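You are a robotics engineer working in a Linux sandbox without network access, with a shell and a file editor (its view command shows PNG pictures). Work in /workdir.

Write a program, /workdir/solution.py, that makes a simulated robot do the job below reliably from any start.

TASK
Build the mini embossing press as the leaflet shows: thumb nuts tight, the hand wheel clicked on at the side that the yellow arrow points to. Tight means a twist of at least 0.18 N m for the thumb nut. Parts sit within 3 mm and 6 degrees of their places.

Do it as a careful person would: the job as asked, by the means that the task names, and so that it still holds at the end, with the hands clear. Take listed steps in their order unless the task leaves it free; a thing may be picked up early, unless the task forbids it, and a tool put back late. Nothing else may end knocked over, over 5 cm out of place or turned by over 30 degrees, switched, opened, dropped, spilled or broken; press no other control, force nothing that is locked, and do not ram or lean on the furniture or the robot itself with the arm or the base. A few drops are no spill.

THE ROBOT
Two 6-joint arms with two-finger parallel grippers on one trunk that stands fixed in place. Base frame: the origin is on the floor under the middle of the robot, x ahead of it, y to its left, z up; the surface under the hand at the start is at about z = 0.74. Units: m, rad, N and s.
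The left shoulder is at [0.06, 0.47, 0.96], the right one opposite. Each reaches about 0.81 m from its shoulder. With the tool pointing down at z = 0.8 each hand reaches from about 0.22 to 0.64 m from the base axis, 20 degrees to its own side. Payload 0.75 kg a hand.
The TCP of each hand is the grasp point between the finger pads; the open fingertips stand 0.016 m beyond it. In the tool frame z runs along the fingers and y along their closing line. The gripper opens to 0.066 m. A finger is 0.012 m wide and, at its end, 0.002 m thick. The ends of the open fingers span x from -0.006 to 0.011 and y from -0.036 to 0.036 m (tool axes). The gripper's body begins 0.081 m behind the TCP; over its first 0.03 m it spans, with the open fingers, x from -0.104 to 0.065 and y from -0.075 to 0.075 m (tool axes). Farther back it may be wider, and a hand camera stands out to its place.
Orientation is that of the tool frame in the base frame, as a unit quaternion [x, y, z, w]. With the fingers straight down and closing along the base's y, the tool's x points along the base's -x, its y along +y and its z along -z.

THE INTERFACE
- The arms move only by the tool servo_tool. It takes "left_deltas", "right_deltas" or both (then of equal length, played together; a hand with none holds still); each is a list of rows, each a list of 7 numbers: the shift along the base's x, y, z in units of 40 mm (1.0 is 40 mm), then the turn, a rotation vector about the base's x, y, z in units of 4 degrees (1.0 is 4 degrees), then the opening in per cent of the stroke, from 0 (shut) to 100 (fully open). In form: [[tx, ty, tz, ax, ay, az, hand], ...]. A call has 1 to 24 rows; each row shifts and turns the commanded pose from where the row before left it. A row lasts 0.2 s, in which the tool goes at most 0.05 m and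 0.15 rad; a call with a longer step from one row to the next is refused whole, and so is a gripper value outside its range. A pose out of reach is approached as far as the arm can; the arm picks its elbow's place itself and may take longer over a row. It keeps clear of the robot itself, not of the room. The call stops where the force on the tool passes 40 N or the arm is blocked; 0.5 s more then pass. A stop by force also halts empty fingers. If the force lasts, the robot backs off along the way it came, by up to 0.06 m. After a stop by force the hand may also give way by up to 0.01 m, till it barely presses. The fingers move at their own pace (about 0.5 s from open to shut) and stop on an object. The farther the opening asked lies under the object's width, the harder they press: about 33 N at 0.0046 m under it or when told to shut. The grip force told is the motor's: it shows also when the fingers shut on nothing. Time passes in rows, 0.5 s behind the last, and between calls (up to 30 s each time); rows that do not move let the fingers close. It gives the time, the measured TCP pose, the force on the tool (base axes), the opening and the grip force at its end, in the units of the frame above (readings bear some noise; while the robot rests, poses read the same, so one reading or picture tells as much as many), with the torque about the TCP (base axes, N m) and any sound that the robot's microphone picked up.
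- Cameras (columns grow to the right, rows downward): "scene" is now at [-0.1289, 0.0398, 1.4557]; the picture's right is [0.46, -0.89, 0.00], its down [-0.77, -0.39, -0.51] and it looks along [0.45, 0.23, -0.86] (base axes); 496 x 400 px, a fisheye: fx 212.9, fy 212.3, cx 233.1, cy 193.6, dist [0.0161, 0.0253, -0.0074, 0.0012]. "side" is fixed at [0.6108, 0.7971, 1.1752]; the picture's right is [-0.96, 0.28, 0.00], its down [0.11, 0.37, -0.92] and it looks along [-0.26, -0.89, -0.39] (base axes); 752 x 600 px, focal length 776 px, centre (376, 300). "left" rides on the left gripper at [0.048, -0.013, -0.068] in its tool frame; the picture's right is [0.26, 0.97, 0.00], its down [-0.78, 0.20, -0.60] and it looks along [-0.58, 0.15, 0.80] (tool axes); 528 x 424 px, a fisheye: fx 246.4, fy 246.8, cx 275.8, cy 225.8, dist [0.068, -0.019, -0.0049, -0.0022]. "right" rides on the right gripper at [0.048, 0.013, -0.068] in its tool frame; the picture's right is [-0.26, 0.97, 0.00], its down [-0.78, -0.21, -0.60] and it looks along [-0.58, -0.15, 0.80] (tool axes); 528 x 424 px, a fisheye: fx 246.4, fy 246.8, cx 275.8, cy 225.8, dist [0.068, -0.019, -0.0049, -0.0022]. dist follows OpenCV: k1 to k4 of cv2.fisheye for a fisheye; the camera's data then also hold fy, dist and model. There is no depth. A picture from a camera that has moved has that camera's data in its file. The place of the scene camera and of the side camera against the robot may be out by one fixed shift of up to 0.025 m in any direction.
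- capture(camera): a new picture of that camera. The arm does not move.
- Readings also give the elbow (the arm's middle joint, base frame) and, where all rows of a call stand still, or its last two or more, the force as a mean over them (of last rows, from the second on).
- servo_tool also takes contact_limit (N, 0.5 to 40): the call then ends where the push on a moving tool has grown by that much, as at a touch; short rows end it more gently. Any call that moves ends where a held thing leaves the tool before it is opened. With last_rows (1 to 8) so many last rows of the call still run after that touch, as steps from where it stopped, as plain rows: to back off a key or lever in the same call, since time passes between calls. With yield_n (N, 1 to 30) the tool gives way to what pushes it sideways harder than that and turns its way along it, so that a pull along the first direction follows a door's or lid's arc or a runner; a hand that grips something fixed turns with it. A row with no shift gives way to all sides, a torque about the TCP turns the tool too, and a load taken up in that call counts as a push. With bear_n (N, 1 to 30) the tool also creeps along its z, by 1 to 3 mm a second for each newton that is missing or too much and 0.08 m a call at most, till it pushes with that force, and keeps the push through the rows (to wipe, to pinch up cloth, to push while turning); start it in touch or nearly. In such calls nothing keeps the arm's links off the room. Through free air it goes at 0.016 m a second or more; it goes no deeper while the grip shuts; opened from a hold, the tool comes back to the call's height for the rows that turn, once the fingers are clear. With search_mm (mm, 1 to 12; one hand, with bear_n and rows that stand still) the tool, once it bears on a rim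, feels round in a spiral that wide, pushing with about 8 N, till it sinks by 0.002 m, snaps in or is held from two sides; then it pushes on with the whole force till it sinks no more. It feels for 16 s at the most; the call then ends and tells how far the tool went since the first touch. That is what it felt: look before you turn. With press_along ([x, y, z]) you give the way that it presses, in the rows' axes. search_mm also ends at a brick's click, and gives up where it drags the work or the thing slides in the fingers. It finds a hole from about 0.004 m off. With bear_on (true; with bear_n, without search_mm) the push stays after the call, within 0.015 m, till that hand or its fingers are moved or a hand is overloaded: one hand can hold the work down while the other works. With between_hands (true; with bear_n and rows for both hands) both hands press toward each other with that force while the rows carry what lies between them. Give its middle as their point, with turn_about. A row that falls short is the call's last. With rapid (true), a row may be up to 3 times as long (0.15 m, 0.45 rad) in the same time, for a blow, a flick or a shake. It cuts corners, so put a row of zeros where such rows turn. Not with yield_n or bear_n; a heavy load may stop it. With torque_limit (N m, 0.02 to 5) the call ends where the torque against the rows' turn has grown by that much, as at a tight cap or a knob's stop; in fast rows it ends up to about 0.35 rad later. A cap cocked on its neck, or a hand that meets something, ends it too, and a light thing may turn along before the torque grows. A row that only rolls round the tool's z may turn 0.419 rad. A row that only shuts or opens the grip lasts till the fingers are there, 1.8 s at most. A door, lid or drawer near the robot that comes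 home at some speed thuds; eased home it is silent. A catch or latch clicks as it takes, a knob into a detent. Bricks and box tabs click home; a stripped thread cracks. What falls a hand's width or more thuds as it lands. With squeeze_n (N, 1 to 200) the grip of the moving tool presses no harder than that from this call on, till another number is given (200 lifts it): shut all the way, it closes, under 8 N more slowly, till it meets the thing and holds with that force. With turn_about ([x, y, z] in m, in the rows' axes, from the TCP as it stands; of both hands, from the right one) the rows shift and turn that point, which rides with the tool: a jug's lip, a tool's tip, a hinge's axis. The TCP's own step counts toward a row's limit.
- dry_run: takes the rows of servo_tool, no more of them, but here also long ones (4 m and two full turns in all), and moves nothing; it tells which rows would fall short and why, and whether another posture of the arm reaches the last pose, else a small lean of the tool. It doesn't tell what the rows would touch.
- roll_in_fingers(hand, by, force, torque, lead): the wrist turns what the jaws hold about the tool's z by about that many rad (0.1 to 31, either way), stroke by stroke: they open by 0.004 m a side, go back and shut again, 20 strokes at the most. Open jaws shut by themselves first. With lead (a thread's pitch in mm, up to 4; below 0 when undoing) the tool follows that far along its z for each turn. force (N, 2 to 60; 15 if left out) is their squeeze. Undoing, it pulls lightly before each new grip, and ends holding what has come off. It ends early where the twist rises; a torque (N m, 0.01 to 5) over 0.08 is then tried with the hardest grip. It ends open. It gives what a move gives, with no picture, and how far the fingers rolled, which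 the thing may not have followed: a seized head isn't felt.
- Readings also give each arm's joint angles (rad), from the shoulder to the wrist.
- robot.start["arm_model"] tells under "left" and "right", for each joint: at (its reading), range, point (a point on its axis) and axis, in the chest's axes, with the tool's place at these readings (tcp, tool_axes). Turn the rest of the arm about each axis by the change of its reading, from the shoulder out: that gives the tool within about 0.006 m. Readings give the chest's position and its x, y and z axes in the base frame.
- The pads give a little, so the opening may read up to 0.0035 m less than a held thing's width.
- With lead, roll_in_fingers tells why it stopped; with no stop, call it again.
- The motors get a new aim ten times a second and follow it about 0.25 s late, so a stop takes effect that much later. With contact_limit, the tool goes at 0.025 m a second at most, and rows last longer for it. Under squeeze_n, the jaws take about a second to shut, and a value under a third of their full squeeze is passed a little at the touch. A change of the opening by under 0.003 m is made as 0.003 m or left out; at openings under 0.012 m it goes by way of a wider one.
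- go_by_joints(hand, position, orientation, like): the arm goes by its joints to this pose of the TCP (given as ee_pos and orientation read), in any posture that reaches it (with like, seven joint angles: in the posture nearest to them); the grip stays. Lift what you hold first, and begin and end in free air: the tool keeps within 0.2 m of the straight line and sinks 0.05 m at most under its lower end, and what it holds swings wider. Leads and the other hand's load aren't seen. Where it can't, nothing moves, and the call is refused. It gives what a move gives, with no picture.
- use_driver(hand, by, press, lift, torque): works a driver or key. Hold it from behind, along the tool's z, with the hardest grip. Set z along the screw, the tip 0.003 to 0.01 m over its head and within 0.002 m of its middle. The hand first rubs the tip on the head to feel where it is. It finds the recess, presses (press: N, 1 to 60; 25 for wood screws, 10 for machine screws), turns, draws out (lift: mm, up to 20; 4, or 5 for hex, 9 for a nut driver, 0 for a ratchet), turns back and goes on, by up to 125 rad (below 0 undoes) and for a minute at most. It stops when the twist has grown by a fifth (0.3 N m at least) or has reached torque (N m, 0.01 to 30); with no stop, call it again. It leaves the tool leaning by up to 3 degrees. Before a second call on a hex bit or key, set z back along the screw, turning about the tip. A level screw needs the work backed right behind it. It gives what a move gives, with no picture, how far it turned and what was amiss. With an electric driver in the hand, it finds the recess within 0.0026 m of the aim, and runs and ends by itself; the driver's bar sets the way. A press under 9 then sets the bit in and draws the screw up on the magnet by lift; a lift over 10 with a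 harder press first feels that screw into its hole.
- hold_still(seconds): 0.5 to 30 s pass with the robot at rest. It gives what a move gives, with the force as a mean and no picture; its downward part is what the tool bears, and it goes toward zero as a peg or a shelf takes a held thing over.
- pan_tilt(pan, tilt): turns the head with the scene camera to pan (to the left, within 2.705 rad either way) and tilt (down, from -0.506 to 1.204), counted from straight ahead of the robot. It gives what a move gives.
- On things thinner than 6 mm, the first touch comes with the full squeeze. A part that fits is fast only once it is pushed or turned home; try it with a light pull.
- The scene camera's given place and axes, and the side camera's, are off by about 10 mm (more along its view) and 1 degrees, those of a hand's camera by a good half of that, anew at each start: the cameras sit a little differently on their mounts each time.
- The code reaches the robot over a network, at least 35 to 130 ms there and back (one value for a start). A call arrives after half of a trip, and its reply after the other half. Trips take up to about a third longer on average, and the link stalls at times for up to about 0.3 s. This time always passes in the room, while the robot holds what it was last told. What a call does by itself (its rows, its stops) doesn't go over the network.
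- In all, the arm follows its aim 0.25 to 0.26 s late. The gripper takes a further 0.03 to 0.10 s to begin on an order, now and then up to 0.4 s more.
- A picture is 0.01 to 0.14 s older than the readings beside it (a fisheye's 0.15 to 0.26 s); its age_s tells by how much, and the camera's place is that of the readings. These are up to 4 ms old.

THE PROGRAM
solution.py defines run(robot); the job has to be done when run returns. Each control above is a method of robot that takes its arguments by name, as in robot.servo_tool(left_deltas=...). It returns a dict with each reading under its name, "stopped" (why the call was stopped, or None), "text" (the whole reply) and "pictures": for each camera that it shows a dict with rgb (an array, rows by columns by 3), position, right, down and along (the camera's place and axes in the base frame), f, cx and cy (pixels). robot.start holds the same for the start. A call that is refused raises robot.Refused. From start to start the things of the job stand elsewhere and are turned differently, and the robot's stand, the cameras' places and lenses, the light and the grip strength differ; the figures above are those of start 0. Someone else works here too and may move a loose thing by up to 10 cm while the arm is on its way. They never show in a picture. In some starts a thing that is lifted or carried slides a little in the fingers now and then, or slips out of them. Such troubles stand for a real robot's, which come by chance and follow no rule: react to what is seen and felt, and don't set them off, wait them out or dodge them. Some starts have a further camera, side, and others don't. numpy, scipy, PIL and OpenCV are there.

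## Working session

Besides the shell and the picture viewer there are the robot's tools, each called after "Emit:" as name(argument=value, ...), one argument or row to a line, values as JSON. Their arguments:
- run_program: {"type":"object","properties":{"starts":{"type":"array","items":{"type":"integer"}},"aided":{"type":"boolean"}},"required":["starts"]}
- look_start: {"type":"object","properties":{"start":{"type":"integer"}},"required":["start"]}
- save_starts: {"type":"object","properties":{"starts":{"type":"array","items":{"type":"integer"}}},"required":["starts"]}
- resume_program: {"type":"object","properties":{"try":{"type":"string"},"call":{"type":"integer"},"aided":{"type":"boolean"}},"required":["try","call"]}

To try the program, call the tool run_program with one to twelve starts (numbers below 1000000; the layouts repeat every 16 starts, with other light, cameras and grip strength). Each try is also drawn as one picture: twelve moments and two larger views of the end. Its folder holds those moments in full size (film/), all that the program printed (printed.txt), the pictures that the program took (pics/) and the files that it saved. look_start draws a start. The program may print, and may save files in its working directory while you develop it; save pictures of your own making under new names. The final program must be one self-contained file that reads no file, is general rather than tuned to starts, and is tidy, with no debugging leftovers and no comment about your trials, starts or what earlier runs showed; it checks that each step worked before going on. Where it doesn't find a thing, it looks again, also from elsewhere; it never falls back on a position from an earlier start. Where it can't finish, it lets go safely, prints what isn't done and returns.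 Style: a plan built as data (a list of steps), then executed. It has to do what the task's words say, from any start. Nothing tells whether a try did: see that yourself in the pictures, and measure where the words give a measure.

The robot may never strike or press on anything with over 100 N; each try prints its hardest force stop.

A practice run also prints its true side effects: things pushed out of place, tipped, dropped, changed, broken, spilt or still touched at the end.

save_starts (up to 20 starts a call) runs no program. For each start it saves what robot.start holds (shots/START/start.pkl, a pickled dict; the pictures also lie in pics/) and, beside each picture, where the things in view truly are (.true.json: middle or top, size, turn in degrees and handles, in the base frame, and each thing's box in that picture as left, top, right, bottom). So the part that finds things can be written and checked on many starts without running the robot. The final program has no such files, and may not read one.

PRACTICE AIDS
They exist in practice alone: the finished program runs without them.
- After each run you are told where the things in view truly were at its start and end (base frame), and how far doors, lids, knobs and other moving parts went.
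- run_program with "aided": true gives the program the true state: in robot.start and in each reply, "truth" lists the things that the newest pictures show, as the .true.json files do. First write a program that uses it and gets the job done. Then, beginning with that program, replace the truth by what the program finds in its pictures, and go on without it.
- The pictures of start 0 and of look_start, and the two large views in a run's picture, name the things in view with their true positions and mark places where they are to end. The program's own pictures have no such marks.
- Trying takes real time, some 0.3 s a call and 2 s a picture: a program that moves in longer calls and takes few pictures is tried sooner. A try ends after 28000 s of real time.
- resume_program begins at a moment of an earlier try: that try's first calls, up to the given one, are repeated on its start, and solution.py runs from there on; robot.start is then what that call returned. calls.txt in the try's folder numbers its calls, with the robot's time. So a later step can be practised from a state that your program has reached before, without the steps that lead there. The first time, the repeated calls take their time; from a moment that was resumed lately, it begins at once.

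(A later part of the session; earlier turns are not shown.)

```bash
cd /workdir; cat src/l_press.py
```

```text
# ---------------------------------------------------------------- moving the press, and fastening

UPRIGHT_REACH = 0.56
WRIST_TURN = 2.6
NUT_TRAVEL, PITCH = 7.3 * MM, 1 * MM
NUT_HOLD, NUT_OPENING, NUT_CLOSING = np.array([1, 0, 11.5]) * MM, 37 * MM, 19 * MM
SNUG, TIGHT = 0.1, 0.35
NUT_TOP = 103
FINGERTIP = np.array([4, 0, 16]) * MM
HOLD_DOWN = 14


class Mechanic(Fitter):

    def best_stand(self, fixed):
        """The shift that best brings all studs within reach of an upright hand, and the parts in its way."""
        board, = self.known("board")
        shifts = ground([-0.18, -0.18], [0.03, 0.18], 0)[1::2, 1::2].reshape(-1, 3)
        studs = apply(self.base.T, np.c_[STUDS, np.zeros(4)] * MM) + shifts[:, None]
        spans = np.array([np.linalg.norm((studs - hand.foot(hand.error)[:3] @ np.r_[hand.shoulder, 1])[..., :2], axis=-1)
                          for hand in self.hands])
        cost = 6 * np.maximum(spans.min(0).max(1) - UPRIGHT_REACH, 0) + 0.5 * spans.mean(2).max(0) \
            + 0.3 * np.linalg.norm(shifts, axis=1) + 0.04 * shifts.any(1)
        corners = apply(self.base.T, np.array([(i * PLATE[0], j * PLATE[1], 0) for i in SIDES for j in SIDES]))
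        cost[(np.abs(apply(inv(board.T), corners + shifts[:, None])[..., :2]) > [0.16, 0.33]).any((1, 2))] += 1
        way = (np.linspace(0, 1, 8)[:, None, None] * shifts @ self.base.T[:3, :3])[..., None, :2]
        blocks = {}
        for thing in self.loose() + self.known("cradles"):
            gaps = (np.abs(apply(inv(self.base.T), thing.hull()[::3])[:, :2] - way) - PLATE).max(-1).min(-1)
            blocks[thing] = gaps.min(0) < np.minimum(gaps[0] - 2 * MM, 20 * MM)
            cost += blocks[thing] * (9 if thing in fixed else dict(nut=0.04, block=0.06, bed=0.08).get(thing.kind, 1))
        best = cost.argmin()
        return shifts[best], [thing for thing, blocked in blocks.items() if blocked[best]]

    def clear_way(self):
        """Move aside what keeps the press from its best stand. Returns the shift to that stand."""
        fixed = self.known("cradles")
        for _ in range(8):
            shift, blockers = self.best_stand(fixed)
            note("DRAW", shift, [b.kind for b in blockers], round(self.robot.t), len(self.robot.log))
            if not blockers:
                return shift
            ghosts = [Body("base", shifted(self.base.T, shift * share)) for share in (0.5, 1)]
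            hops, _ = plan_hops(self, resting_spots(self, blockers[0], ghosts))
            if hops:
                self.take(hops[0])
                self.set_down(hops[0])
            else:
                fixed.append(blockers[0])
        return 0 * Z

    def draw_near(self, step):
        """Slide the press towards the arms."""
        shift = self.clear_way()
        if np.linalg.norm(shift) < 5 * MM:
            return
        spot = Spot(self, self.base, self.base.T, 0 * Z).charge(Spot(self, self.base, shifted(self.base.T, shift), 0 * Z).cost)
        hops, _ = cheapest_chain([[spot], [spot]], 12.0)
        if not hops:
            raise Trouble("no way to grip the base")
        hand = hops[0].hand
        self.pinch(hops[0])
        start, grasp = hand.T, inv(hand.T) @ self.base.T
        for _ in range(12):
            left = (start[:3, 3] + shift - hand.T[:3, 3]) * [1, 1, 0.5]
            note("  drag", left / MM, between(hand.T, hand.tool(hand.want))[:3] / MM, between(start, hand.T)[3:] / DEG)
            if np.linalg.norm(left) < 6 * MM or apart(hand.T, hand.tool(hand.want))[0] > 0.09:
                break
            self.lean(hand, shifted(hand.tool(hand.want), unit(left) * np.clip(np.linalg.norm(left), 0.01, 0.04)), 6 * MM)
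        self.play({hand: hand.easing()}, 2)
        self.base.put(levelled(hand.T @ grasp, self.base.T[2, 3]))
        hand.want = hand.q
        self.let_go(hand, hops[0].take_opening)
        self.locate_resting(self.inspect(self.base), self.base, 8 * MM)

    def roll(self, hand, to, pace=0.4, **options):
        """Turn the tool about its own axis to this angle of the wrist."""
        turn = np.r_[np.zeros(5), hand.sense * to - hand.want[5]]
        path = [hand.want + turn * share for share in eased(abs(turn[5]) / pace)]
        self.play({hand: hand.rows(path, 2.9)}, 0, rapid=True, **options)

    def start_thread(self, hand, nut, step):
        """Set the nut on its stud and turn it by most of a turn, until it holds against a light pull."""
        for attempt in range(8):
            self.line_up(hand, step, rot(Z * 2.4 * attempt) @ X * 0.25 * MM * attempt)
            self.dip(hand, step, (step.travel - 2.5) * MM)
            hand.load = None
            self.roll(hand, WRIST_TURN, 0.23)
            low = hand.T
            self.lean(hand, shifted(low, 5 * MM * Z), 2 * MM)
            note("  pulled", (hand.T - low)[:3, 3] / MM)
            if hand.T[2, 3] < low[2, 3] + 2.3 * MM:
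                return self.leave_nut(hand, nut, step, 2 * WRIST_TURN)
            self.roll(hand, -WRIST_TURN)
            hand.load = nut
            self.measure(hand, nut, None)
        raise Trouble("the nut does not take the thread")

    def screw_on(self, hop, step):
        hand = hop.hand
        wrist = hand.solve(self.tool_for(hand, step, 0))[5]
        turn = pose(R=about(2, -WRIST_TURN - hand.sense * wrist))
        hand.grasp, hand.meant = hand.grasp @ turn, hand.meant @ turn
        hand.carry()
        self.hover(hand, step, watched=False)
        self.start_thread(hand, hop.source.part, step)
        self.run_down(hand, hop.source.part, step)

    def upright(self, spot):
        return spot.charge(np.where(spot.tools[..., 2, 2] < -0.999, 0, np.inf))

    def reach_nut(self, nut):
        """Bring an open hand over a nut that is on its stud, and return that hand."""
        T = levelled(nut.T, nut.T[2, 3])
        spot = self.upright(Spot(self, nut, T))
        hops, _ = cheapest_chain([[spot], [spot]], 12.0)
        if not hops:
            raise Trouble("no way to reach the nut")
        hand = hops[0].hand
        self.park(self.other(hand))
        hand.opening = NUT_OPENING
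        above = hand.solve(backed(T @ hops[0].take, 25 * MM))
        self.travel(hand, np.r_[above[:5], -hand.sense * WRIST_TURN])
        return hand

    def new_hold(self, hand, nut, squeeze):
        """Turn the open fingers back, centre them on a nut by a picture, close them and bear down a little."""
        if hand.sense * hand.q[5] > 0.3 - WRIST_TURN:
            self.roll(hand, -WRIST_TURN)
        self.measure(hand, nut, None, (12, 8, 5, 3, 2))
        upright = turn_to(hand.T[:3, 2], -Z) @ hand.T[:3, :3]
        self.bring(hand, pose(nut.T[:3, 3] - upright @ NUT_HOLD, upright), tolerance=ROUGH * [1, 1, 1.3, 1, 1, 3])
        self.set_fingers(hand, NUT_CLOSING, squeeze)
        self.lean(hand, shifted(hand.tool(hand.want), -3 * MM * Z), 3 * MM, 0)

    def leave_nut(self, hand, nut, step, turned):
        """Open the fingers round a nut that has been turned down its stud by this angle."""
        self.play({hand: hand.easing()}, 0)
        nut.T = self.seat(step, np.clip(self.height(nut, step) - PITCH * turned / (2 * np.pi), 0, NUT_TRAVEL))
        self.set_fingers(hand, NUT_OPENING)
        hand.want = hand.q

    def run_down(self, hand, nut, step):
        """Spin a nut down until it is snug, with a grip too light to harm the thread."""
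        for _ in range(16):
            self.new_hold(hand, nut, 14)
            with contextlib.suppress(Trouble):
                self.roll(hand, WRIST_TURN, 0.4 if self.height(nut, step) > 1.8 * MM else 0.23, torque_limit=SNUG)
            wrist = hand.sense * hand.q[5]
            snug = wrist < WRIST_TURN - 0.1 or hand.twist[2] > 2 * SNUG
            note("  stroke", self.offset(nut, step)[:3] / MM, (inv(hand.T) @ nut.T)[:3, 3] / MM, hand.twist, round(hand.gap / MM, 1), round(hand.q[5], 2))
            self.leave_nut(hand, nut, step, wrist + WRIST_TURN)
            if snug and self.height(nut, step) < 3 * MM:
                break
        self.slide(hand, backed(hand.T, 25 * MM))
        self.check_seat(hand, nut, step, None)

    def tighten(self, step):
        """Turn a nut on, little by little, until the wrist feels the twist."""
        nut = min(self.base.riders, key=lambda part: apart(part.T, self.seat(step))[0])
        hand = self.reach_nut(nut)
        for _ in range(4):
            self.new_hold(hand, nut, 200)
            while hand.twist[2] < TIGHT and hand.sense * hand.want[5] < WRIST_TURN:
                self.roll(hand, hand.sense * hand.want[5] + (0.02 if hand.twist[2] > SNUG else 0.04))
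                note("  turn", round(hand.q[5], 3), round(hand.want[5] - hand.q[5], 3), hand.twist, round(hand.gap / MM, 1), (inv(hand.T) @ nut.T)[:3, 3] / MM)
            tight = hand.twist[2] >= TIGHT
            self.leave_nut(hand, nut, step, 0)
            if tight:
                return self.slide(hand, backed(hand.T, 25 * MM))
        raise Trouble("the nut does not get tight")

    def brace(self, hand):
        """Bring a hand's shut fingers just over a nut opposite the wheel. Returns the posture of touch, if any."""
        tops = apply(self.base.T, np.array([(x, y, NUT_TOP) for x, y in STUDS if y > 0]) * MM)
        tilts = np.array([10, 20, 30, 40]) * DEG
        tools = hand.leaning(*tops.T[..., None, None], np.arange(0, 360, 30)[:, None] * DEG, tilts) @ pose(-FINGERTIP)
        merit = np.minimum(hand.comfort(hand.solve(tools)), 0.4) - 0.3 * np.abs(tilts - 25 * DEG)
        world, hand.opening = self.obstacles(hand), 0
        for k in np.argsort(-merit, None)[:np.count_nonzero(merit > 0.05)]:
            tool = tools.reshape(-1, 4, 4)[k]
            above = shifted(tool, 25 * MM * Z)
            path = world.clearance(hand.bulk(0), above, ROOM) >= ROOM and self.route(hand, hand.solve(above))
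            if path:
                self.follow(hand, path, 2)
                self.bring(hand, shifted(tool, 5 * MM * Z), tolerance=2 * ROUGH)
                return hand.solve(tool)
        return None

    def strain(self, *pushes):
        """Have each hand, taken to stand in the posture given with it, push with the force given with it."""
        self.play({hand: hand.rows(hand.ramp(hand.want, q + hand.give(q, force)))
                   for hand, q, force in pushes if q is not None})

    def click_on(self, hop, step):
        """Push the wheel home while the other hand holds the press down and against it, and try it with a pull."""
        hand, wheel, other, out = hop.hand, hop.source.part, self.other(hop.hand), self.outward(step)
        self.enter(hand, step, self.hover(hand, step))
        home, stand = hand.solve(self.tool_for(hand, step, 0)), self.brace(other)
        note("  brace", stand)
        self.heard, hand.load = "", None
        self.strain((hand, hand.want, 0 * Z), (other, stand, -HOLD_DOWN * Z))
        for force in np.arange(0, 26, 1.5):
            self.strain((hand, home, -out * force), (other, stand, 0.6 * out * force - HOLD_DOWN * Z))
            wheel.T = hand.T @ hand.grasp
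            note("  pushed", force, self.offset(wheel, step)[:3] / MM, self.offset(wheel, step)[3:] / DEG, self.robot.log[-1][2][hand.name + "_wrist_force"], self.robot.log[-1][2][other.name + "_wrist_force"], other.T[:3, 3] / MM)
            if self.heard or self.height(wheel, step) < -8 * MM:
                break
        pushed = hand.T[:3, 3]
        self.strain((hand, hand.q, 3.5 * out), (other, stand, -HOLD_DOWN * Z))
        fast = (hand.T[:3, 3] - pushed) @ out < 7 * MM
        note("  pulled", (hand.T[:3, 3] - pushed) / MM)
        self.play({hand: hand.easing(), other: other.easing()}, 2)
        self.slide(other, shifted(other.T, 30 * MM * Z))
        if not fast:
            hand.load = wheel
            raise Trouble("the wheel does not click on")
        self.let_go(hand, hop.leave_opening)
        self.check_seat(hand, wheel, step, None)
```

```bash
cd /workdir; cat src/i_grips.py src/j_handle.py
```

```text
# ---------------------------------------------------------------- ways to hold the parts

PAD_MIDDLE = 3.5 * MM


def turns(axis, count, flip=None):
    """Poses turned evenly about an axis, and each of them also turned over about `flip`."""
    poses = [pose(R=R) for R in about(axis, np.arange(count) * 2 * np.pi / count)]
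    return np.array(poses + [T @ pose(R=about(flip, np.pi)) for T in poses if flip is not None])


class Grips:
    """The ways to pinch one kind of part. Each site gives the point between the pads, the axis
    along which they close, the width there, how far beyond the TCP that point is held (all in mm)
    and a cost. The fingers may come from all round that axis."""

    def __init__(self, symmetries, *sites, middle=PAD_MIDDLE):
        self.symmetries = symmetries
        rows = []
        for centre, across, width, depth, cost in sites:
            first = X if across is Z else Z
            for side, turn in itertools.product(SIDES, np.arange(0, 360, 6) * DEG):
                ahead = rot(across * turn) @ first
                R = np.c_[cross(side * across, ahead), side * across, ahead]
                rows.append((pose(np.array(centre) * MM - R @ [middle, 0, depth * MM], R), width * MM, cost))
        self.tools, self.widths, self.costs = (np.array(column) for column in zip(*rows))

    def nearest(self, T, like):
        """Of the poses in which the part looks as it does at T, the one nearest to `like`."""
        twins = T @ self.symmetries
        return twins[np.einsum("sij,ij->s", twins[:, :3, :3], like[:3, :3]).argmax()]


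GRIPS = dict(
    base=Grips(turns(2, 2), ((49, 0, 10), X, 40, 9, 0), ((65, 0, 10), Y, 8, 9, 1.5)),
    frame=Grips(turns(2, 2), ((19, 0, 62), Y, 18.2, 8, 0), ((21, 0, 69), Y, 18.2, 10, 0.1),
                ((21.7, 0, 73), X, 30.5, 11, 0.8), *(((21.7, y, 45), X, 30.5, 11, 0.8) for y in (-2, 2))),
    bed=Grips(turns(2, 2), ((0, 0, 25), Y, 52, 8, 0), ((12, 0, 26), Y, 52, 9, 0.1), ((20, 0, 28), Y, 52, 10, 0.2),
              ((0, 0, 28), X, 58, 10, 0.3), ((0, 10, 29), X, 58, 10, 0.4), ((0, 17, 29), X, 58, 10, 0.5),
              ((0, 0, 18), Z, 35.7, 8, 0.3)),
    block=Grips(turns(2, 2, 1), ((0, 0, 2), Y, 23.9, 10, 0), ((0, 0, 0), Y, 23.9, 11, 0.05),
                ((0, 0, 0), Z, 24.5, 11, 0.1), ((0, 10.5, 2), X, 20.6, 10, 0.4)),
    rubber=Grips(turns(1, 36, 2), *(((0, y, 0), X, 32, 11, cost) for y, cost in ((0, 0), (12, 0.15), (22, 0.4)))),
    steel=Grips(turns(1, 36), ((0, -1, 0), X, 32, 10.5, 0)),
    bridge=Grips(turns(2, 2), ((0, 0, 20), X, 13.2, 10, 0), ((0, 0, 21), Y, 29.8, 10, 0.1)),
    nut=Grips(turns(2, 18), ((0, 0, 0), X, 25.6, 12, 0), middle=0),
    ball=Grips(turns(2, 36), ((0, 0, 1), X, 32, 13, 0), ((0, 0, 3), X, 32, 15, 0.5)),
    wheel=Grips(turns(1, 24), ((0, -18, 0), X, 53.4, 9, 0), ((0, -18, 18), Y, 19.9, 9, 0.2)),
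)
RESTS = dict(POSTURES, frame=POSTURES["frame"][:2], bed=POSTURES["bed"][:2], bridge=POSTURES["bridge"][:1],
             wheel=POSTURES["wheel"][1:])
ROLLERS = ("rubber", "steel")
PLAYS = np.array([8, 5.5, 3.5]) * MM
BACK_OFF = 45 * MM
REST_LIFT = 25 * MM * Z
HOP_COST = 0.8
GRIPPER_CORNERS = np.array([(-1, 0, 16), (9.5, 0, 16), (-114, 0, -95), (62, 0, -72)]) * MM


class Spot:
    """One pose of a part, where it comes from or goes to by `lift`, with the cost of every way to
    hold it there: by hand, symmetry and grip. Clearances are checked only when a way is wanted.
    With `twist` the fingers come askew by that angle, and turn the part on the table as they close.
    With `anyhow` they take it like a ball, whichever of its edges they meet."""

    def __init__(self, cell, part, T, lift=REST_LIFT, twist=0, anyhow=False):
        self.cell, self.part, self.T, self.lift, self.anyhow = cell, part, T, lift, anyhow
        self.grips = GRIPS["ball" if anyhow else part.kind]
        stance = pose(T[:3, 3]) if anyhow else nudged(T, np.r_[0 * Z, twist * Z])
        self.tools = stance @ self.grips.symmetries[:, None] @ self.grips.tools
        self.cost = np.full((2,) + self.tools.shape[:2], np.inf)
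        self.openings, self.world = {}, None
        lowest = (self.tools[..., 2, :3] @ GRIPPER_CORNERS.T).min(-1) + self.tools[..., 2, 3] \
            - np.abs(self.tools[..., 2, 1]) * self.grips.widths / 2
        above = (self.tools[..., 2, 2] < -0.2) & (lowest > min(BOARD_TOP, apply(T, part.shape.hull)[:, 2].min()) + MM)
        tools = self.tools[above]
        lifted = tools + pose(lift) - np.eye(4)
        for cost, hand in zip(self.cost, cell.hands):
            comfort = np.minimum(hand.comfort(hand.solve(tools)), hand.comfort(hand.solve(lifted)))
            strain = np.exp(-np.maximum(comfort, 0) / 0.12) + 0.3 * np.arccos(-tools[:, 2, 2].clip(-1, 1)) ** 2
            cost[above] = np.where(comfort > 0.03, strain, np.inf)
        self.charge(self.grips.costs / 2 + 2 * abs(twist))

    def charge(self, extra):
        """Add to the cost of each way."""
        self.cost += extra
        self.least = self.cost.min(1)
        return self

    def room(self, hand, tool, width):
        """The clearance of the gripper as it comes and goes, and the opening that gives most of it."""
        if self.world is None:
            others = [body for body in [self.cell.furniture] + self.cell.things
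                      if body is not self.part and not (body.kind == "cradles" and self.part.kind in ROLLERS)]
            self.world = Bulk(others), Bulk(others + [Body(self.part.kind, self.T)])

        def along(world, opening, way):
            gripper, gap = hand.bulk(opening), PLAYS[0]
            for share in (0, 0.15, 0.35, 0.6, 1):
                gap = gap if gap < MM else min(gap, world.clearance(gripper, shifted(tool, way * share), gap))
            return gap

        best, widest = 0, None
        carrying = along(self.world[0], width, self.lift)
        for play in PLAYS:
            opening = min(width + 2 * play, OPEN)
            gap = best < min(play, carrying) and along(self.world[1], opening, -tool[:3, 2] * BACK_OFF)
            if gap > best:
                best, widest = gap, opening
        return min(best, carrying), widest

    def way(self, h, g):
        """The cheapest way with this hand and grip that has room, if any has."""
        while True:
            way = h, self.cost[h, :, g].argmin(), g
            if np.isinf(self.cost[way]) or way in self.openings:
                return way
            gap, self.openings[way] = self.room(self.cell.hands[h], self.tools[way[1:]], self.grips.widths[g])
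            self.cost[way] += (2.5 * MM / gap) ** 2 - 0.1 if gap > 1.3 * MM else np.inf
            self.least[h, g] = self.cost[h, :, g].min()
            if np.isfinite(self.cost[way]):
                return way


class Hop:
    """One hand takes a part at one spot and puts it down at another. `take` and `leave`
    are the tool's poses in the part's frame there, which differ by a symmetry at most."""

    def __init__(self, source, target, h, g):
        self.source, self.target = source, target
        self.hand, self.width = source.cell.hands[h], source.grips.widths[g]
        ways = [(spot, spot.way(h, g)) for spot in (source, target)]
        self.cost = sum(spot.cost[way] for spot, way in ways)
        self.take, self.leave = (inv(spot.T) @ spot.tools[way[1:]] for spot, way in ways)
        self.take_opening, self.leave_opening = (spot.openings.get(way) for spot, way in ways)


def cheapest_chain(stages, budget):
    """Cheap hops through one spot of each stage, and their cost; none if that exceeds the budget."""
    best, patience = None, 30
    for _ in range(1500):
        tables = [np.array([spot.least.ravel() for spot in stage]) for stage in stages]
        holding = [tables[0]]
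        for table in tables[1:-1]:
            holding.append(table + (table + holding[-1].min(0)).min(1, keepdims=True) + HOP_COST)
        total = tables[-1] + holding[-1].min(0)
        if not patience or total.min() > budget - 0.02:
            break
        chain, to = [], total.min(1).argmin()
        for n in range(len(stages) - 2, -1, -1):
            since, way = np.unravel_index((holding[n] + tables[n + 1][to]).argmin(), holding[n].shape)
            chain.insert(0, Hop(stages[n][since], stages[n + 1][to], *divmod(way, tables[0].shape[1] // 2)))
            to = since
        cost = sum(hop.cost + HOP_COST for hop in chain) - HOP_COST
        if cost < budget:
            best, budget = chain, cost
        patience -= cost < budget + 1.5
    return best, budget


def free_places(cell, part, kept_free=()):
    """Places on the board where the part can be set down to be taken afresh."""
    board, = cell.known("board")
    reach = np.linalg.norm((part.shape.hull - part.shape.middle)[:, :2], axis=1).max()
    places = apply(board.T, ground([-0.15 + reach, -0.32 + reach], [0.15 - reach, 0.32 - reach], 0)[::2, ::2].reshape(-1, 3))
    others = [thing for thing in [*cell.things, *kept_free] if thing not in (board, part)]
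    free = cKDTree(np.concatenate([thing.hull() for thing in others])[:, :2]).query(places[:, :2])[0] - reach
    for thing in others:
        free[thing.solids().contain(places + 5 * MM * Z)] = 0
    far = np.max([np.linalg.norm(places - hand.shoulder, axis=1) for hand in cell.hands], 0)
    merit, chosen = np.where(free > 12 * MM, np.minimum(free, 0.04) - 0.15 * far, -np.inf), []
    while len(chosen) < 5 and np.isfinite(merit.max()):
        chosen.append(places[merit.argmax()])
        merit[np.linalg.norm(places - chosen[-1], axis=1) < 0.08] = -np.inf
    return chosen


def resting_spots(cell, part, kept_free=()):
    return [Spot(cell, part, lying(part.kind, about(2, turn * DEG) @ R, place))
            for place in free_places(cell, part, kept_free) for R, angles in RESTS[part.kind] for turn in angles]


def lift_for(cell, part):
    """How a part comes free: from within the press it must rise above the studs."""
    points = apply(inv(cell.base.T), part.hull())
    if (np.abs(points.mean(0)[:2]) < PLATE).all():
        return Z * max(STUD_TOP * MM - points[:, 2].min(), REST_LIFT[2])
    return REST_LIFT


def plan_hops(cell, targets):
    """How best to bring a part to one of these spots: straight there, or by way of one or two rests.
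    A block that no good grip reaches is first brought nearer anyhow."""
    best, cost = None, 9.0
    ends, rests = {}, {}
    for spot in targets:
        ends.setdefault(spot.part, []).append(spot)
    for stops, part in itertools.product(range(3), ends):
        if cost > stops * (HOP_COST + 0.4) + 0.6:
            if stops and part not in rests:
                rests[part] = resting_spots(cell, part)
            if not stops or rests[part]:
                twists = np.arange(-24, 25, 12) * DEG if part.kind == "bridge" else [0]
                sources = [Spot(cell, part, part.T, lift_for(cell, part), twist) for twist in twists]
                chain, cost = cheapest_chain([sources] + [rests.get(part)] * stops + [ends[part]], cost)
                best = chain or best
    for part in ends:
        if part.kind == "block" and cost > 4 and np.linalg.norm(part.T[:2, 3] - cell.known("board")[0].T[:2, 3], np.inf) > 0.14:
            nearer = [Spot(cell, part, lying("block", part.T[:3, :3], place), anyhow=True) for place in free_places(cell, part)]
            chain, extra = cheapest_chain([[Spot(cell, part, part.T, anyhow=True)], nearer], cost - 2.5)
            best, cost = chain or best, extra + 2.5
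    return best, cost
# ---------------------------------------------------------------- taking and setting down

ROUGH = np.r_[1.3 * MM, 1.3 * MM, 1.3 * MM, 1.5 * DEG, 1.5 * DEG, 1.5 * DEG]


def ring(size):
    """No nudge at all, then level nudges all round of this size and of twice this size."""
    return [np.zeros(6)] + [np.r_[about(2, turn) @ X * radius, 0 * Z] for radius in (size, 2 * size) for turn in range(6)]


class Handler(Survey):
    """Takes parts up and sets them down."""

    def miss(self, hand, goal, point):
        """The shift at a point, and the turn, that would take the tool to the goal."""
        motion = goal @ inv(hand.T)
        return np.r_[apply(motion, point) - point, rotvec(motion[:3, :3])]

    def bring(self, hand, goal, point=None, tolerance=ROUGH, tries=3):
        """Move the tool straight to a pose near by, and trim it by the readings."""
        point = goal[:3, 3] if point is None else point
        if (np.abs(self.miss(hand, goal, point)) > 3 * ROUGH).any():
            self.slide(hand, goal)
        for _ in range(tries):
            miss = self.miss(hand, goal, point)
            note("   trim", miss[:3] / MM, miss[3:] / DEG)
            if (np.abs(miss) <= tolerance).all():
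                break
            step = hand.trim(miss, point - hand.T[:3, 3], tolerance)
            self.follow(hand, [hand.want + step * share for share in eased(1)], 2)

    def lean(self, hand, goal, speed, still=2):
        """Lead the tool straight to a pose that it may not get to, keeping count of the strain."""
        self.lead(hand, hand.line(hand.tool(hand.want), goal, speed), still)

    def locate(self, views, thing, nudges):
        """Fit a thing to new pictures, starting afresh from each nudge in turn until it matches them well."""
        before, best, least = thing.T, thing.T, SEEN
        for nudge in nudges:
            thing.put(nudged(before, nudge))
            quality = match(fit(views, [thing] + thing.riders, [thing], (14, 9, 5, 3, 2), self.things))
            if quality > least:
                best, least = thing.T, quality
            if quality > CLEARLY_SEEN:
                break
        note("  locate", thing.kind, round(least, 2), round(quality, 2), between(before, best)[:3] / MM, between(before, best)[3:] / DEG, nudge.any())
        thing.put(best)
        if least == SEEN:
            raise Trouble("the " + thing.kind + " is not where it should be")

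    def locate_resting(self, views, thing, doubt):
        thing.loosen([doubt, doubt, 2 * MM], np.array([0.7, 0.7, 4]) * MM / thing.shape.reach)
        self.locate(views, thing, ring(1.5 * doubt))

    def check_load(self, hand):
        """See how the part lies between the fingers."""
        part, anyhow = hand.load, hand.hop.source.anyhow
        if abs(hand.gap - hand.hop.width + 1.5 * MM) > (13 if anyhow else 5) * MM:
            raise Trouble("the " + part.kind + " is not properly in the hand")
        if anyhow:
            return
        view = self.snap(hand)
        hand.loosen_load(3 * MM, 6 * DEG)
        slips = [pose(X * x + Z * z, about(1, turn * DEG)) for turn in (0, 10, -10, 22, -22)
                 for x, z in np.array([(0, 0), (0, 5), (5, 0), (-5, 0)]) * MM]
        self.locate([view], part, [between(part.T, hand.T @ slip @ hand.grasp) for slip in slips])
        hand.grasp = inv(hand.T) @ part.T

    def pinch(self, hop):
        """Close the fingers on a part, correcting the way to it by pictures."""
        hand, part = hop.hand, hop.source.part
        self.park(self.other(hand))
        hand.opening = hop.take_opening
        self.travel(hand, hand.solve(backed(part.T @ hop.take, BACK_OFF)))
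        planned = part.T
        for back, doubt in ((32 * MM, 4 * MM), (0, 1.5 * MM)):
            self.locate_resting([self.snap(hand)], part, doubt)
            if np.greater(apart(planned, part.T), (8 * MM, 10 * DEG)).any():
                raise Trouble("the " + part.kind + " has been moved")
            self.bring(hand, backed(part.T @ hop.take, back))
        self.set_fingers(hand, 0)
        note("  gap", round(hand.gap / MM, 1), round(hop.width / MM, 1))
        hand.want = hand.q

    def take(self, hop):
        hand = hop.hand
        self.pinch(hop)
        hand.load, hand.hop, hand.way_out = hop.source.part, hop, None
        hand.grasp = hand.meant = inv(hop.leave)
        self.slide(hand, shifted(hand.T, hop.source.lift + 8 * MM * Z))
        self.check_load(hand)

    def let_go(self, hand, opening):
        """Take the strain off the arm, open the fingers and draw them back."""
        self.play({hand: hand.easing()}, 0)
        hand.load = None
        self.set_fingers(hand, opening)
        hand.want = hand.q
        self.slide(hand, backed(hand.T, BACK_OFF))

    def set_down(self, hop):
        hand, part, spot = hop.hand, hop.source.part, hop.target
        self.travel(hand, hand.solve(shifted(spot.T, spot.lift) @ inv(hand.grasp)))
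        self.check_load(hand)
        self.bring(hand, shifted(spot.T, 4 * MM * Z) @ inv(hand.grasp))
        self.lean(hand, shifted(spot.T, -2 * MM * Z) @ inv(hand.grasp), 3 * MM)
        self.let_go(hand, hop.leave_opening)
        part.T = spot.T
        if spot.anyhow:
            return self.take_stock()
        self.locate_resting([self.snap(hand)], part, 4 * MM)

    def put_back(self, hand):
        """Free a hand after a mishap: what it still holds goes back to where it was taken from."""
        hand.forget_aim()
        if hand.load and hand.gap > 5 * MM:
            part, hop = hand.load, hand.hop
            try:
                if hand.way_out is not None:
                    self.slide(hand, shifted(hand.T, hand.way_out * (hand.way_out @ (hand.clear_at - hand.T[:3, 3]))), 4 * MM)
                origin = hop.source.T @ hop.take
                self.travel(hand, hand.solve(shifted(origin, hop.source.lift)))
                self.slide(hand, shifted(origin, 3 * MM * Z), 4 * MM)
            finally:
                self.let_go(hand, hop.take_opening)
                part.T = hop.source.T
        elif hand.load:
            hand.load.T, hand.load = hand.hop.source.T, None
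        elif hand.opening < hand.gap:
            self.let_go(hand, min(hand.gap + 12 * MM, OPEN))
```

```bash
cd /workdir; cat src/k_fit.py src/g_cell.py
```

```text
# ---------------------------------------------------------------- fitting parts into the press

HOVER = 14 * MM
SKIM = 2.5 * MM


class Fitter(Handler):
    """Lines a held part up with its seat, with both hand cameras, and slides it home."""

    def seat(self, step, height=0.0):
        """The pose of a step's part, this far out from its seat."""
        return self.base.T @ pose(np.array(step.place) * MM + step.out * height)

    def outward(self, step):
        return self.base.T[:3, :3] @ step.out

    def tool_for(self, hand, step, height):
        grasp = hand.grasp
        if step.action == "screw_on":
            grasp = pose(grasp[:3, 3], turn_to(grasp[:3, 2], -Z) @ grasp[:3, :3])
        return self.seat(step, height) @ inv(grasp)

    def offset(self, part, step):
        """How far a part is from its seat: shift and turn, in the press's axes."""
        return between(inv(self.base.T) @ self.seat(step), inv(self.base.T) @ part.T)

    def height(self, part, step):
        return self.offset(part, step)[:3] @ step.out

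    def on_guides(self, step):
        """The part that is on its way into a step's seat already, if there is one, taken the right way round."""
        for part in self.loose(step.kind):
            T = GRIPS[part.kind].nearest(part.T, self.seat(step))
            shift, turn = np.split(self.offset(Body(part.kind, T), step), 2)
            if np.linalg.norm(cross(shift, step.out)) < 4 * MM and -4 * MM < shift @ step.out < (step.travel + 2) * MM \
                    and np.linalg.norm(turn) < 0.3:
                part.T = T
                return part
        return None

    def post_observer(self, hand, part, tools):
        """Bring the other hand's camera to where it sees a part, clear of this hand at these tool poses."""
        other, lookouts = self.other(hand), self.lookouts[self.other(hand)]
        swept = Bulk([body for T in tools for body in hand.gripper(T, OPEN)]
                     + [Body("forearm", hand.forearm(q)) for q in map(hand.solve, tools) if np.isfinite(q).all()])
        hiders = Solids.joined([body.solids() for body in hand.gripper(tools[0], hand.gap) + self.base.riders])
        sights = unit(part.middle() - lookouts.cameras[:, :3, 3])
        across = np.linalg.norm(cross(sights, unit(part.middle() - (tools[0] @ hand.eye())[:3, 3])), axis=1)
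        press_in_view = np.clip(0.3 + lookouts.sight(self.base.T[None, :3, 3])[1][:, 0] / 0.3, 0, 1)
        for k in lookouts.ranked(part, hiders, across * press_in_view):
            q = lookouts.q[k]
            arm = Bulk(other.gripper(other.tool(q), OPEN) + [Body("forearm", other.forearm(q))])
            if swept.clearance(arm, np.eye(4), 0.03) >= 0.03:
                other.opening = OPEN
                path = self.route(other, q)
                if path:
                    self.follow(other, path, 2)
                    note("  observer", round(across[k], 2))
                    return other
        self.park(other)
        return None

    def measure(self, hand, part, observer, reaches=(6, 4, 3, 2)):
        """Fit the press and a part to the hands' pictures, as the working hand has them.
        If they match badly, the press may have been pushed: start afresh from places round about."""
        views = [self.snap(arm) for arm in (hand, observer) if arm]
        views[-1].info = sigmas(2 * MM, 0.5 * DEG)
        press = [self.base] + [rider for rider in self.base.riders if rider is not part]
        free, outcomes = [self.base, part] + views[1:], []
        before = [thing.T for thing in free]
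        for nudge in ring(4 * MM):
            self.base.put(nudged(before[0], nudge))
            self.base.loosen(2 * MM, 0.7 * DEG)
            part.T = nudged(before[1], nudge * (not hand.load))
            if hand.load:
                hand.loosen_load(1.5 * MM, 2 * DEG)
            else:
                part.loosen(1.5 * MM, 2 * DEG)
            for view in views[1:]:
                view.T = before[2]
            sightings = fit(views, press + [part], free, reaches, self.things)
            matches = match([seen for seen in sightings if seen.body is not part]), match(sightings, part)
            outcomes.append((min(matches), self.base.T, part.T))
            if min(matches) > SURE:
                break
        quality, *poses = max(outcomes, key=lambda outcome: outcome[0])
        for thing, T in zip(free, poses):
            thing.put(T)
        note("  measure", len(outcomes), round(quality, 2), np.array(matches), between(before[1], part.T)[:3] / MM, between(before[1], part.T)[3:] / DEG, between(before[0], self.base.T)[:3] / MM)
        if hand.load:
            hand.grasp = inv(hand.T) @ part.T
        if quality < SEEN:
            raise Trouble("the " + part.kind + " is not where it should be on the press")

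    def astray(self, part, step):
        """By what share of the play the part's leading points would miss their guides."""
        tips = np.array(step.tips) * MM
        miss = apply(inv(self.seat(step)) @ part.T, tips) - tips
        return np.linalg.norm(miss - np.outer(miss @ step.out, step.out), axis=1).max() / (step.play * MM)

    def line_up(self, hand, step, aside):
        """Swoop down to just over the mouth until the readings say that the part will go in."""
        goal = shifted(self.tool_for(hand, step, step.travel * MM + SKIM), aside)
        for attempt in range(8):
            self.lead(hand, hand.swoop(shifted(goal, self.outward(step) * 9 * MM), goal), 2)
            miss = self.astray(Body(step.kind, shifted(hand.load.T, -aside)), step)
            note("   swoop", round(miss, 2), self.offset(hand.load, step)[:3] / MM, self.offset(hand.load, step)[3:] / DEG)
            if miss < 0.55 + 0.1 * attempt and abs(self.height(hand.load, step) - step.travel * MM - SKIM) < 2 * MM:
                hand.want = hand.q
                return
            if attempt > 1 and miss > 8:
                raise Trouble("the arm is held back")
            hand.want = hand.q + np.clip(hand.want - hand.q, -0.02, 0.02) * (0.35 if attempt else 0)

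    def advance(self, hand, step, height, speed):
        """Lead the part to this height over its seat. Tells how far it has stayed short of that."""
        self.lean(hand, self.tool_for(hand, step, height), speed)
        note("  advance", round(height / MM, 1), self.offset(hand.load, step)[:3] / MM, self.offset(hand.load, step)[3:] / DEG)
        return self.height(hand.load, step) - height

    def dip(self, hand, step, height):
        """Go straight on towards this height, with a light push."""
        out = self.outward(step)
        path = hand.line(hand.tool(hand.want), shifted(hand.tool(hand.want), out * (height - self.height(hand.load, step))), 2.5 * MM)
        self.lead(hand, path + hand.ramp(path[-1], path[-1] + hand.give(path[-1], -2 * out)), 2)
        note("   dip", self.offset(hand.load, step)[:3] / MM, self.offset(hand.load, step)[3:] / DEG)

    def wiggle(self, hand, step, height, size):
        """Bear on the part towards this height and work it to and fro, all round."""
        goal, out = self.tool_for(hand, step, height), self.outward(step)
        petals = [rot(out * turn) @ self.base.T[:3, 0] * size * np.sin(3 * turn) for turn in np.linspace(0, np.pi, 19)]
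        self.lead(hand, hand.line(hand.tool(hand.want), goal, 4 * MM) + [hand.solve(shifted(goal, v)) for v in petals], 2)
        note("   wiggle", self.offset(hand.load, step)[:3] / MM, self.offset(hand.load, step)[3:] / DEG)

    def work_down(self, hand, step, observer, end, tries):
        """Lead a part along its guides, wiggling it where it catches. Tells whether it has got there."""
        catches = 0
        while self.height(hand.load, step) > end + 3 * MM:
            start = self.height(hand.load, step)
            stride = 6 * MM if start > (step.travel - step.ledge - 4) * MM else 14 * MM
            if self.advance(hand, step, max(start - stride, end), 4 * MM) > 3 * MM:
                caught = self.height(hand.load, step)
                self.wiggle(hand, step, max(caught - 6 * MM, end - 2 * MM), (3 + catches % 3) * MM)
                if self.height(hand.load, step) > max(caught - 2.5 * MM, end + 3 * MM):
                    catches += 1
                    self.advance(hand, step, caught + 2 * MM, 4 * MM)
                    self.measure(hand, hand.load, observer)
                    if catches == tries:
                        return False
        return True

    def enter(self, hand, step, observer):
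        """Peck at the mouth, each time a little elsewhere, until the part is on its guides; then lead it in."""
        mouth, out = step.travel * MM, self.outward(step)
        for attempt in range(14):
            aside = rot(out * 2.4 * attempt) @ self.base.T[:3, 0] * step.play * MM * min(attempt // 2 * 0.2, 1.2)
            self.line_up(hand, step, aside)
            self.dip(hand, step, mouth - 3.5 * MM)
            if self.height(hand.load, step) < mouth - 2 * MM:
                self.measure(hand, hand.load, observer)
                note("  entered", attempt, self.offset(hand.load, step)[:3] / MM, self.offset(hand.load, step)[3:] / DEG)
                if self.height(hand.load, step) < mouth - 2 * MM and self.work_down(hand, step, observer, step.drop * MM, 6):
                    return
            self.advance(hand, step, mouth + 6 * MM, 4 * MM)
            self.measure(hand, hand.load, observer)
        raise Trouble("the " + step.kind + " does not go in")

    def hover(self, hand, step, watched=True):
        """Bring the held part before its seat, and measure it there. Returns the hand that looks on, if any."""
        part, mouth = hand.load, step.travel * MM
        self.travel(hand, hand.solve(self.tool_for(hand, step, mouth + HOVER)))
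        hand.way_out, hand.clear_at = self.outward(step), hand.T[:3, 3]
        self.check_load(hand)
        tools = [self.tool_for(hand, step, height) for height in (mouth + HOVER, 0)]
        tools.append(backed(tools[-1], BACK_OFF))
        observer = self.post_observer(hand, Body(step.kind, self.seat(step, mouth)), tools) if watched else None
        self.measure(hand, part, observer, (12, 8, 5, 3, 2))
        self.bring(hand, self.tool_for(hand, step, mouth + 7 * MM), tries=1)
        self.measure(hand, part, observer)
        return observer

    def check_seat(self, hand, part, step, observer):
        """See that a part which has been let go sits where it belongs."""
        part.T = self.seat(step)
        self.measure(hand, part, observer, (10, 6, 4, 3, 2))
        note("  seated", self.offset(part, step)[:3] / MM, self.offset(part, step)[3:] / DEG)
        if np.linalg.norm(self.offset(part, step)[:3]) > 4 * MM:
            raise Trouble("the " + part.kind + " is not seated")
        self.mount(part, step)

    def mount(self, part, step):
        """From now on, count a part as belonging to the press."""
        part.T = self.seat(step)
        part.ride(self.base)

    def slide_home(self, hop, step):
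        hand = hop.hand
        observer = self.hover(hand, step)
        self.enter(hand, step, observer)
        for stroke in step.strokes:
            goal = self.tool_for(hand, step, step.drop * MM)
            self.lean(hand, shifted(goal, self.base.T[:3, :3] @ stroke * MM), 3 * MM, 0)
            note("   stroke", self.offset(hand.load, step)[:3] / MM, self.offset(hand.load, step)[3:] / DEG)
        self.let_go(hand, hop.leave_opening)
        self.check_seat(hand, hop.source.part, step, observer)
# ---------------------------------------------------------------- moving and looking

class Trouble(Exception):
    """Something did not go as it should."""


ROOM = 18 * MM
LIFTS = [np.array([0, shoulder, elbow, 0, pitch, 0]) for shoulder, elbow, pitch in
         ((0, 0, 0), (-0.15, 0, 0.15), (-0.4, 0.3, 0.1), (-0.3, 0, 0.3), (-0.7, 0.5, 0.2))]


class Lookouts:
    """The poses, well above everything on the table, from which one hand may take a picture."""

    def __init__(self, hand, view):
        self.hand, self.view = hand, view
        self.tools = hand.leaning(*np.meshgrid(
            np.arange(0.25, 0.63, 0.04), hand.side * np.arange(-0.14, 0.57, 0.04), (0.925, 0.975),
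            np.arange(0, 360, 30) * DEG, np.array([0, 15, 30, 42]) * DEG)).reshape(-1, 4, 4)
        self.update(np.inf)

    def update(self, farthest):
        """Keep those that the arm reaches as now calibrated, and map the part of the picture between the fingers."""
        hand, view = self.hand, self.view
        q = hand.solve(self.tools)
        usable = (hand.comfort(q) > 0.1) & (self.tools[:, 0, 3] < farthest)
        self.q, self.cameras = q[usable], self.tools[usable] @ hand.eye()
        rows, columns = np.nonzero(view.valid)
        ends = apply(hand.eye(), view.rays(np.c_[columns, rows]))
        fingers = Solids.joined([finger.solids(4 * MM) for finger in hand.gripper(np.eye(4), OPEN)[:2]])
        free = np.zeros(view.valid.shape, np.uint8)
        free[rows, columns] = fingers.hit(hand.eye()[:3, 3], ends) > 1
        self.margin = cv2.distanceTransform(free, cv2.DIST_L2, 5) / view.focal[0]

    def sight(self, points):
        """For each lookout and point: how far off it is, and by what angle it is clear of fingers and frame."""
        local = (points - self.cameras[:, None, :3, 3]) @ self.cameras[:, :3, :3]
        return np.linalg.norm(local, axis=-1), self.margin[self.view.cell(self.view.pixels(local))]

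    def ranked(self, body, hiders, bonus=1):
        """The numbers of good lookouts for a body, best first."""
        distance, margin = (v[:, 0] for v in self.sight(body.middle()[None]))
        merit = np.clip(margin / (0.1 + body.shape.reach / distance), 0, 1) * bonus / distance
        shortlist, points = np.argsort(-merit)[:800:4], body.hull()[::4]
        shown = [(hiders.hit(self.cameras[k, :3, 3], points) > 1).mean() for k in shortlist]
        return shortlist[np.argsort(-merit[shortlist] * shown)]

    def varied(self, centre, radius, farthest, count, taken):
        """Postures that all show a ball, as unlike each other and those already taken as can be."""
        distance, margin = (v[:, 0] for v in self.sight(centre[None]))
        spare = np.minimum(margin - radius / distance, 2 * (farthest - distance))
        q = self.q[spare >= min(0, np.sort(spare)[-8 * count])]
        scale, chosen = np.array([2, 1.5, 1.5, 1.5, 1.5, 0.6]), []
        for _ in range(count):
            others = np.array(taken + chosen or [q.mean(0)])
            chosen.append(q[np.linalg.norm((q[:, None] - others) * scale, axis=2).min(1).argmax()])
        return chosen


class Cell:
    """The robot, and what it knows of the things before it."""

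    def __init__(self, robot):
        self.robot = robot
        self.hands = [Hand(robot.start, name) for name in HANDS]
        self.lookouts = {hand: Lookouts(hand, View(robot.start["pictures"][hand.name])) for hand in self.hands}
        self.furniture = Body("furniture", np.eye(4))
        self.things = []
        self.heard = ""

    def other(self, hand):
        return self.hands[hand is self.hands[0]]

    def command(self, tool, **arguments):
        reply = getattr(self.robot, tool)(**arguments)
        self.heard += reply.get("heard") or ""
        for hand in self.hands:
            hand.read(reply)
            hand.carry()
        return reply

    def play(self, rows, still=1, **options):
        """Send each hand its rows. Returns the last reply; a stop raises Trouble."""
        count = max(map(len, rows.values())) + still
        rows = {hand.name + "_deltas": own + [[0] * 6 + own[-1][6:]] * (count - len(own))
                for hand, own in rows.items()}
        for first in range(0, count, 24):
            reply = self.command("servo_tool", **{name: own[first:first + 24] for name, own in rows.items()}, **options)
            if reply["stopped"]:
                for hand in self.hands:
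                    if hand.name + "_deltas" in rows:
                        hand.forget_aim()
                raise Trouble(reply["stopped"])
        return reply

    def lead(self, hand, path, still=1):
        """Lead an arm along a path of joint angles."""
        if not np.isfinite(path).all():
            raise Trouble("out of reach")
        return self.play({hand: hand.rows(path)}, still)

    def follow(self, hand, path, still=1):
        """The same for a free arm, which has no strain in it wherever it ends."""
        self.lead(hand, path, still)
        hand.want = hand.q

    def slide(self, hand, T, speed=0.012):
        self.follow(hand, hand.line(hand.T, T, speed))

    def set_fingers(self, hand, opening, squeeze=200):
        hand.opening = opening
        self.play({hand: hand.rows_to(hand.aim)}, squeeze_n=squeeze)

    def obstacles(self, hand=None, but=()):
        """Everything that stands about, with the other arm if a hand is given."""
        arm = self.other(hand).bodies() if hand else []
        return Bulk([body for body in [self.furniture] + self.things + arm if body not in but])

    def route(self, hand, goal):
        """A path to a posture that keeps clear of everything, or None."""
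        load = [Body(hand.load.kind, hand.grasp)] if hand.load else []
        world = self.obstacles(hand, [hand.load])
        gripper, forearm = Bulk(hand.gripper(np.eye(4), max(hand.gap, hand.opening)) + load), \
            Bulk([Body("forearm", np.eye(4))])

        def room(q):
            return min(world.clearance(gripper, hand.tool(q), ROOM), world.clearance(forearm, hand.forearm(q), ROOM))

        ends = [(hand.tool(q)[:3, 3], room(q)) for q in (hand.q, goal)]

        def clear(q):
            place = hand.tool(q)[:3, 3]
            wanted = min(ROOM, *(gap - 2 * MM + 0.15 * np.linalg.norm((place - end)[:2]) for end, gap in ends))
            return room(q) >= wanted and (hand.comfort(q) > min(0, hand.comfort(hand.q)) - 0.1)

        @functools.lru_cache(None)
        def passable(a, b):
            return all(clear(q) for q in hand.swing(np.array(a), np.array(b), 0.015, 0.1))

        def exits(q):
            T = hand.tool(q)
            firsts = [q] + [hand.solve(U) for U in (shifted(T, 0.05 * Z), shifted(T, 0.09 * Z), backed(T, 0.06))]
            return [[q, first, first + up] for first in firsts if np.isfinite(first).all() for up in LIFTS]

        def length(marks):
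            legs = np.linalg.norm(np.diff(marks, axis=0), axis=1)
            return legs.sum() + 0.1 * np.count_nonzero(legs)

        for marks in sorted((out + back[::-1] for out in exits(hand.q) for back in exits(goal)), key=length):
            legs = [(a, b) for a, b in zip(marks, marks[1:]) if (a != b).any()]
            if all(passable(tuple(a), tuple(b)) for a, b in sorted(legs, key=lambda leg: length(leg))):
                return [q for a, b in legs for q in hand.swing(a, b)] or [goal]
        return None

    def travel(self, hand, goal):
        """Go to a posture, after sending the other arm home if it is in the way."""
        if not np.isfinite(goal).all():
            raise Trouble("out of reach")
        arm = Bulk(hand.gripper(hand.tool(goal), OPEN) + [Body("forearm", hand.forearm(goal))])
        crowded = arm.clearance(Bulk(self.other(hand).bodies()), np.eye(4), 2 * ROOM) < 2 * ROOM
        path = None if crowded else self.route(hand, goal)
        if path is None:
            self.park(self.other(hand))
            path = self.route(hand, goal)
        if path is None:
            raise Trouble("no clear way for the " + hand.name + " arm")
        self.follow(hand, path, 2)

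    def park(self, hand):
        home = hand.solve(hand.leaning(0.33, 0.38 * hand.side, 1.0, -0.4 * hand.side, 0))
        if np.abs(hand.q - home).max() > 0.1:
            path = self.route(hand, home)
            if path is None:
                raise Trouble("no clear way home for the " + hand.name + " arm")
            self.follow(hand, path, 0)

    def snap(self, hand):
        view = View(self.robot.capture(camera=hand.name)["pictures"][hand.name], hand)
        hand.reread(view.q)
        view.gap, view.beside = hand.gap, [body.solids() for body in self.other(hand).bodies()[:3]]
        self.mask_fingers(view, 1 * MM)
        return view

    def mask_fingers(self, view, margin):
        view.hiders = view.beside + [finger.solids(margin)
                                     for finger in view.arm.gripper(view.arm.tool(view.q), view.gap)[:2]]

    def tour(self, hand, postures):
        """Take a picture in each of these postures, nearest first."""
        views, postures = [], list(postures)
        while postures:
            goal = postures.pop(int(np.abs(np.array(postures) - hand.q).max(1).argmin()))
            try:
                self.travel(hand, goal)
            except Trouble:
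                continue
            views.append(self.snap(hand))
        return views

    def inspect(self, body):
        """A picture of a body from each hand that can get near enough."""
        hiders = self.obstacles(but=[body] + body.riders).solids
        views = []
        for hand, lookouts in self.lookouts.items():
            best = lookouts.ranked(body, hiders)[0]
            if np.linalg.norm(lookouts.cameras[best, :3, 3] - body.middle()) < 0.4:
                hand.opening = OPEN
                views += self.tour(hand, [lookouts.q[best]])
        return views
```

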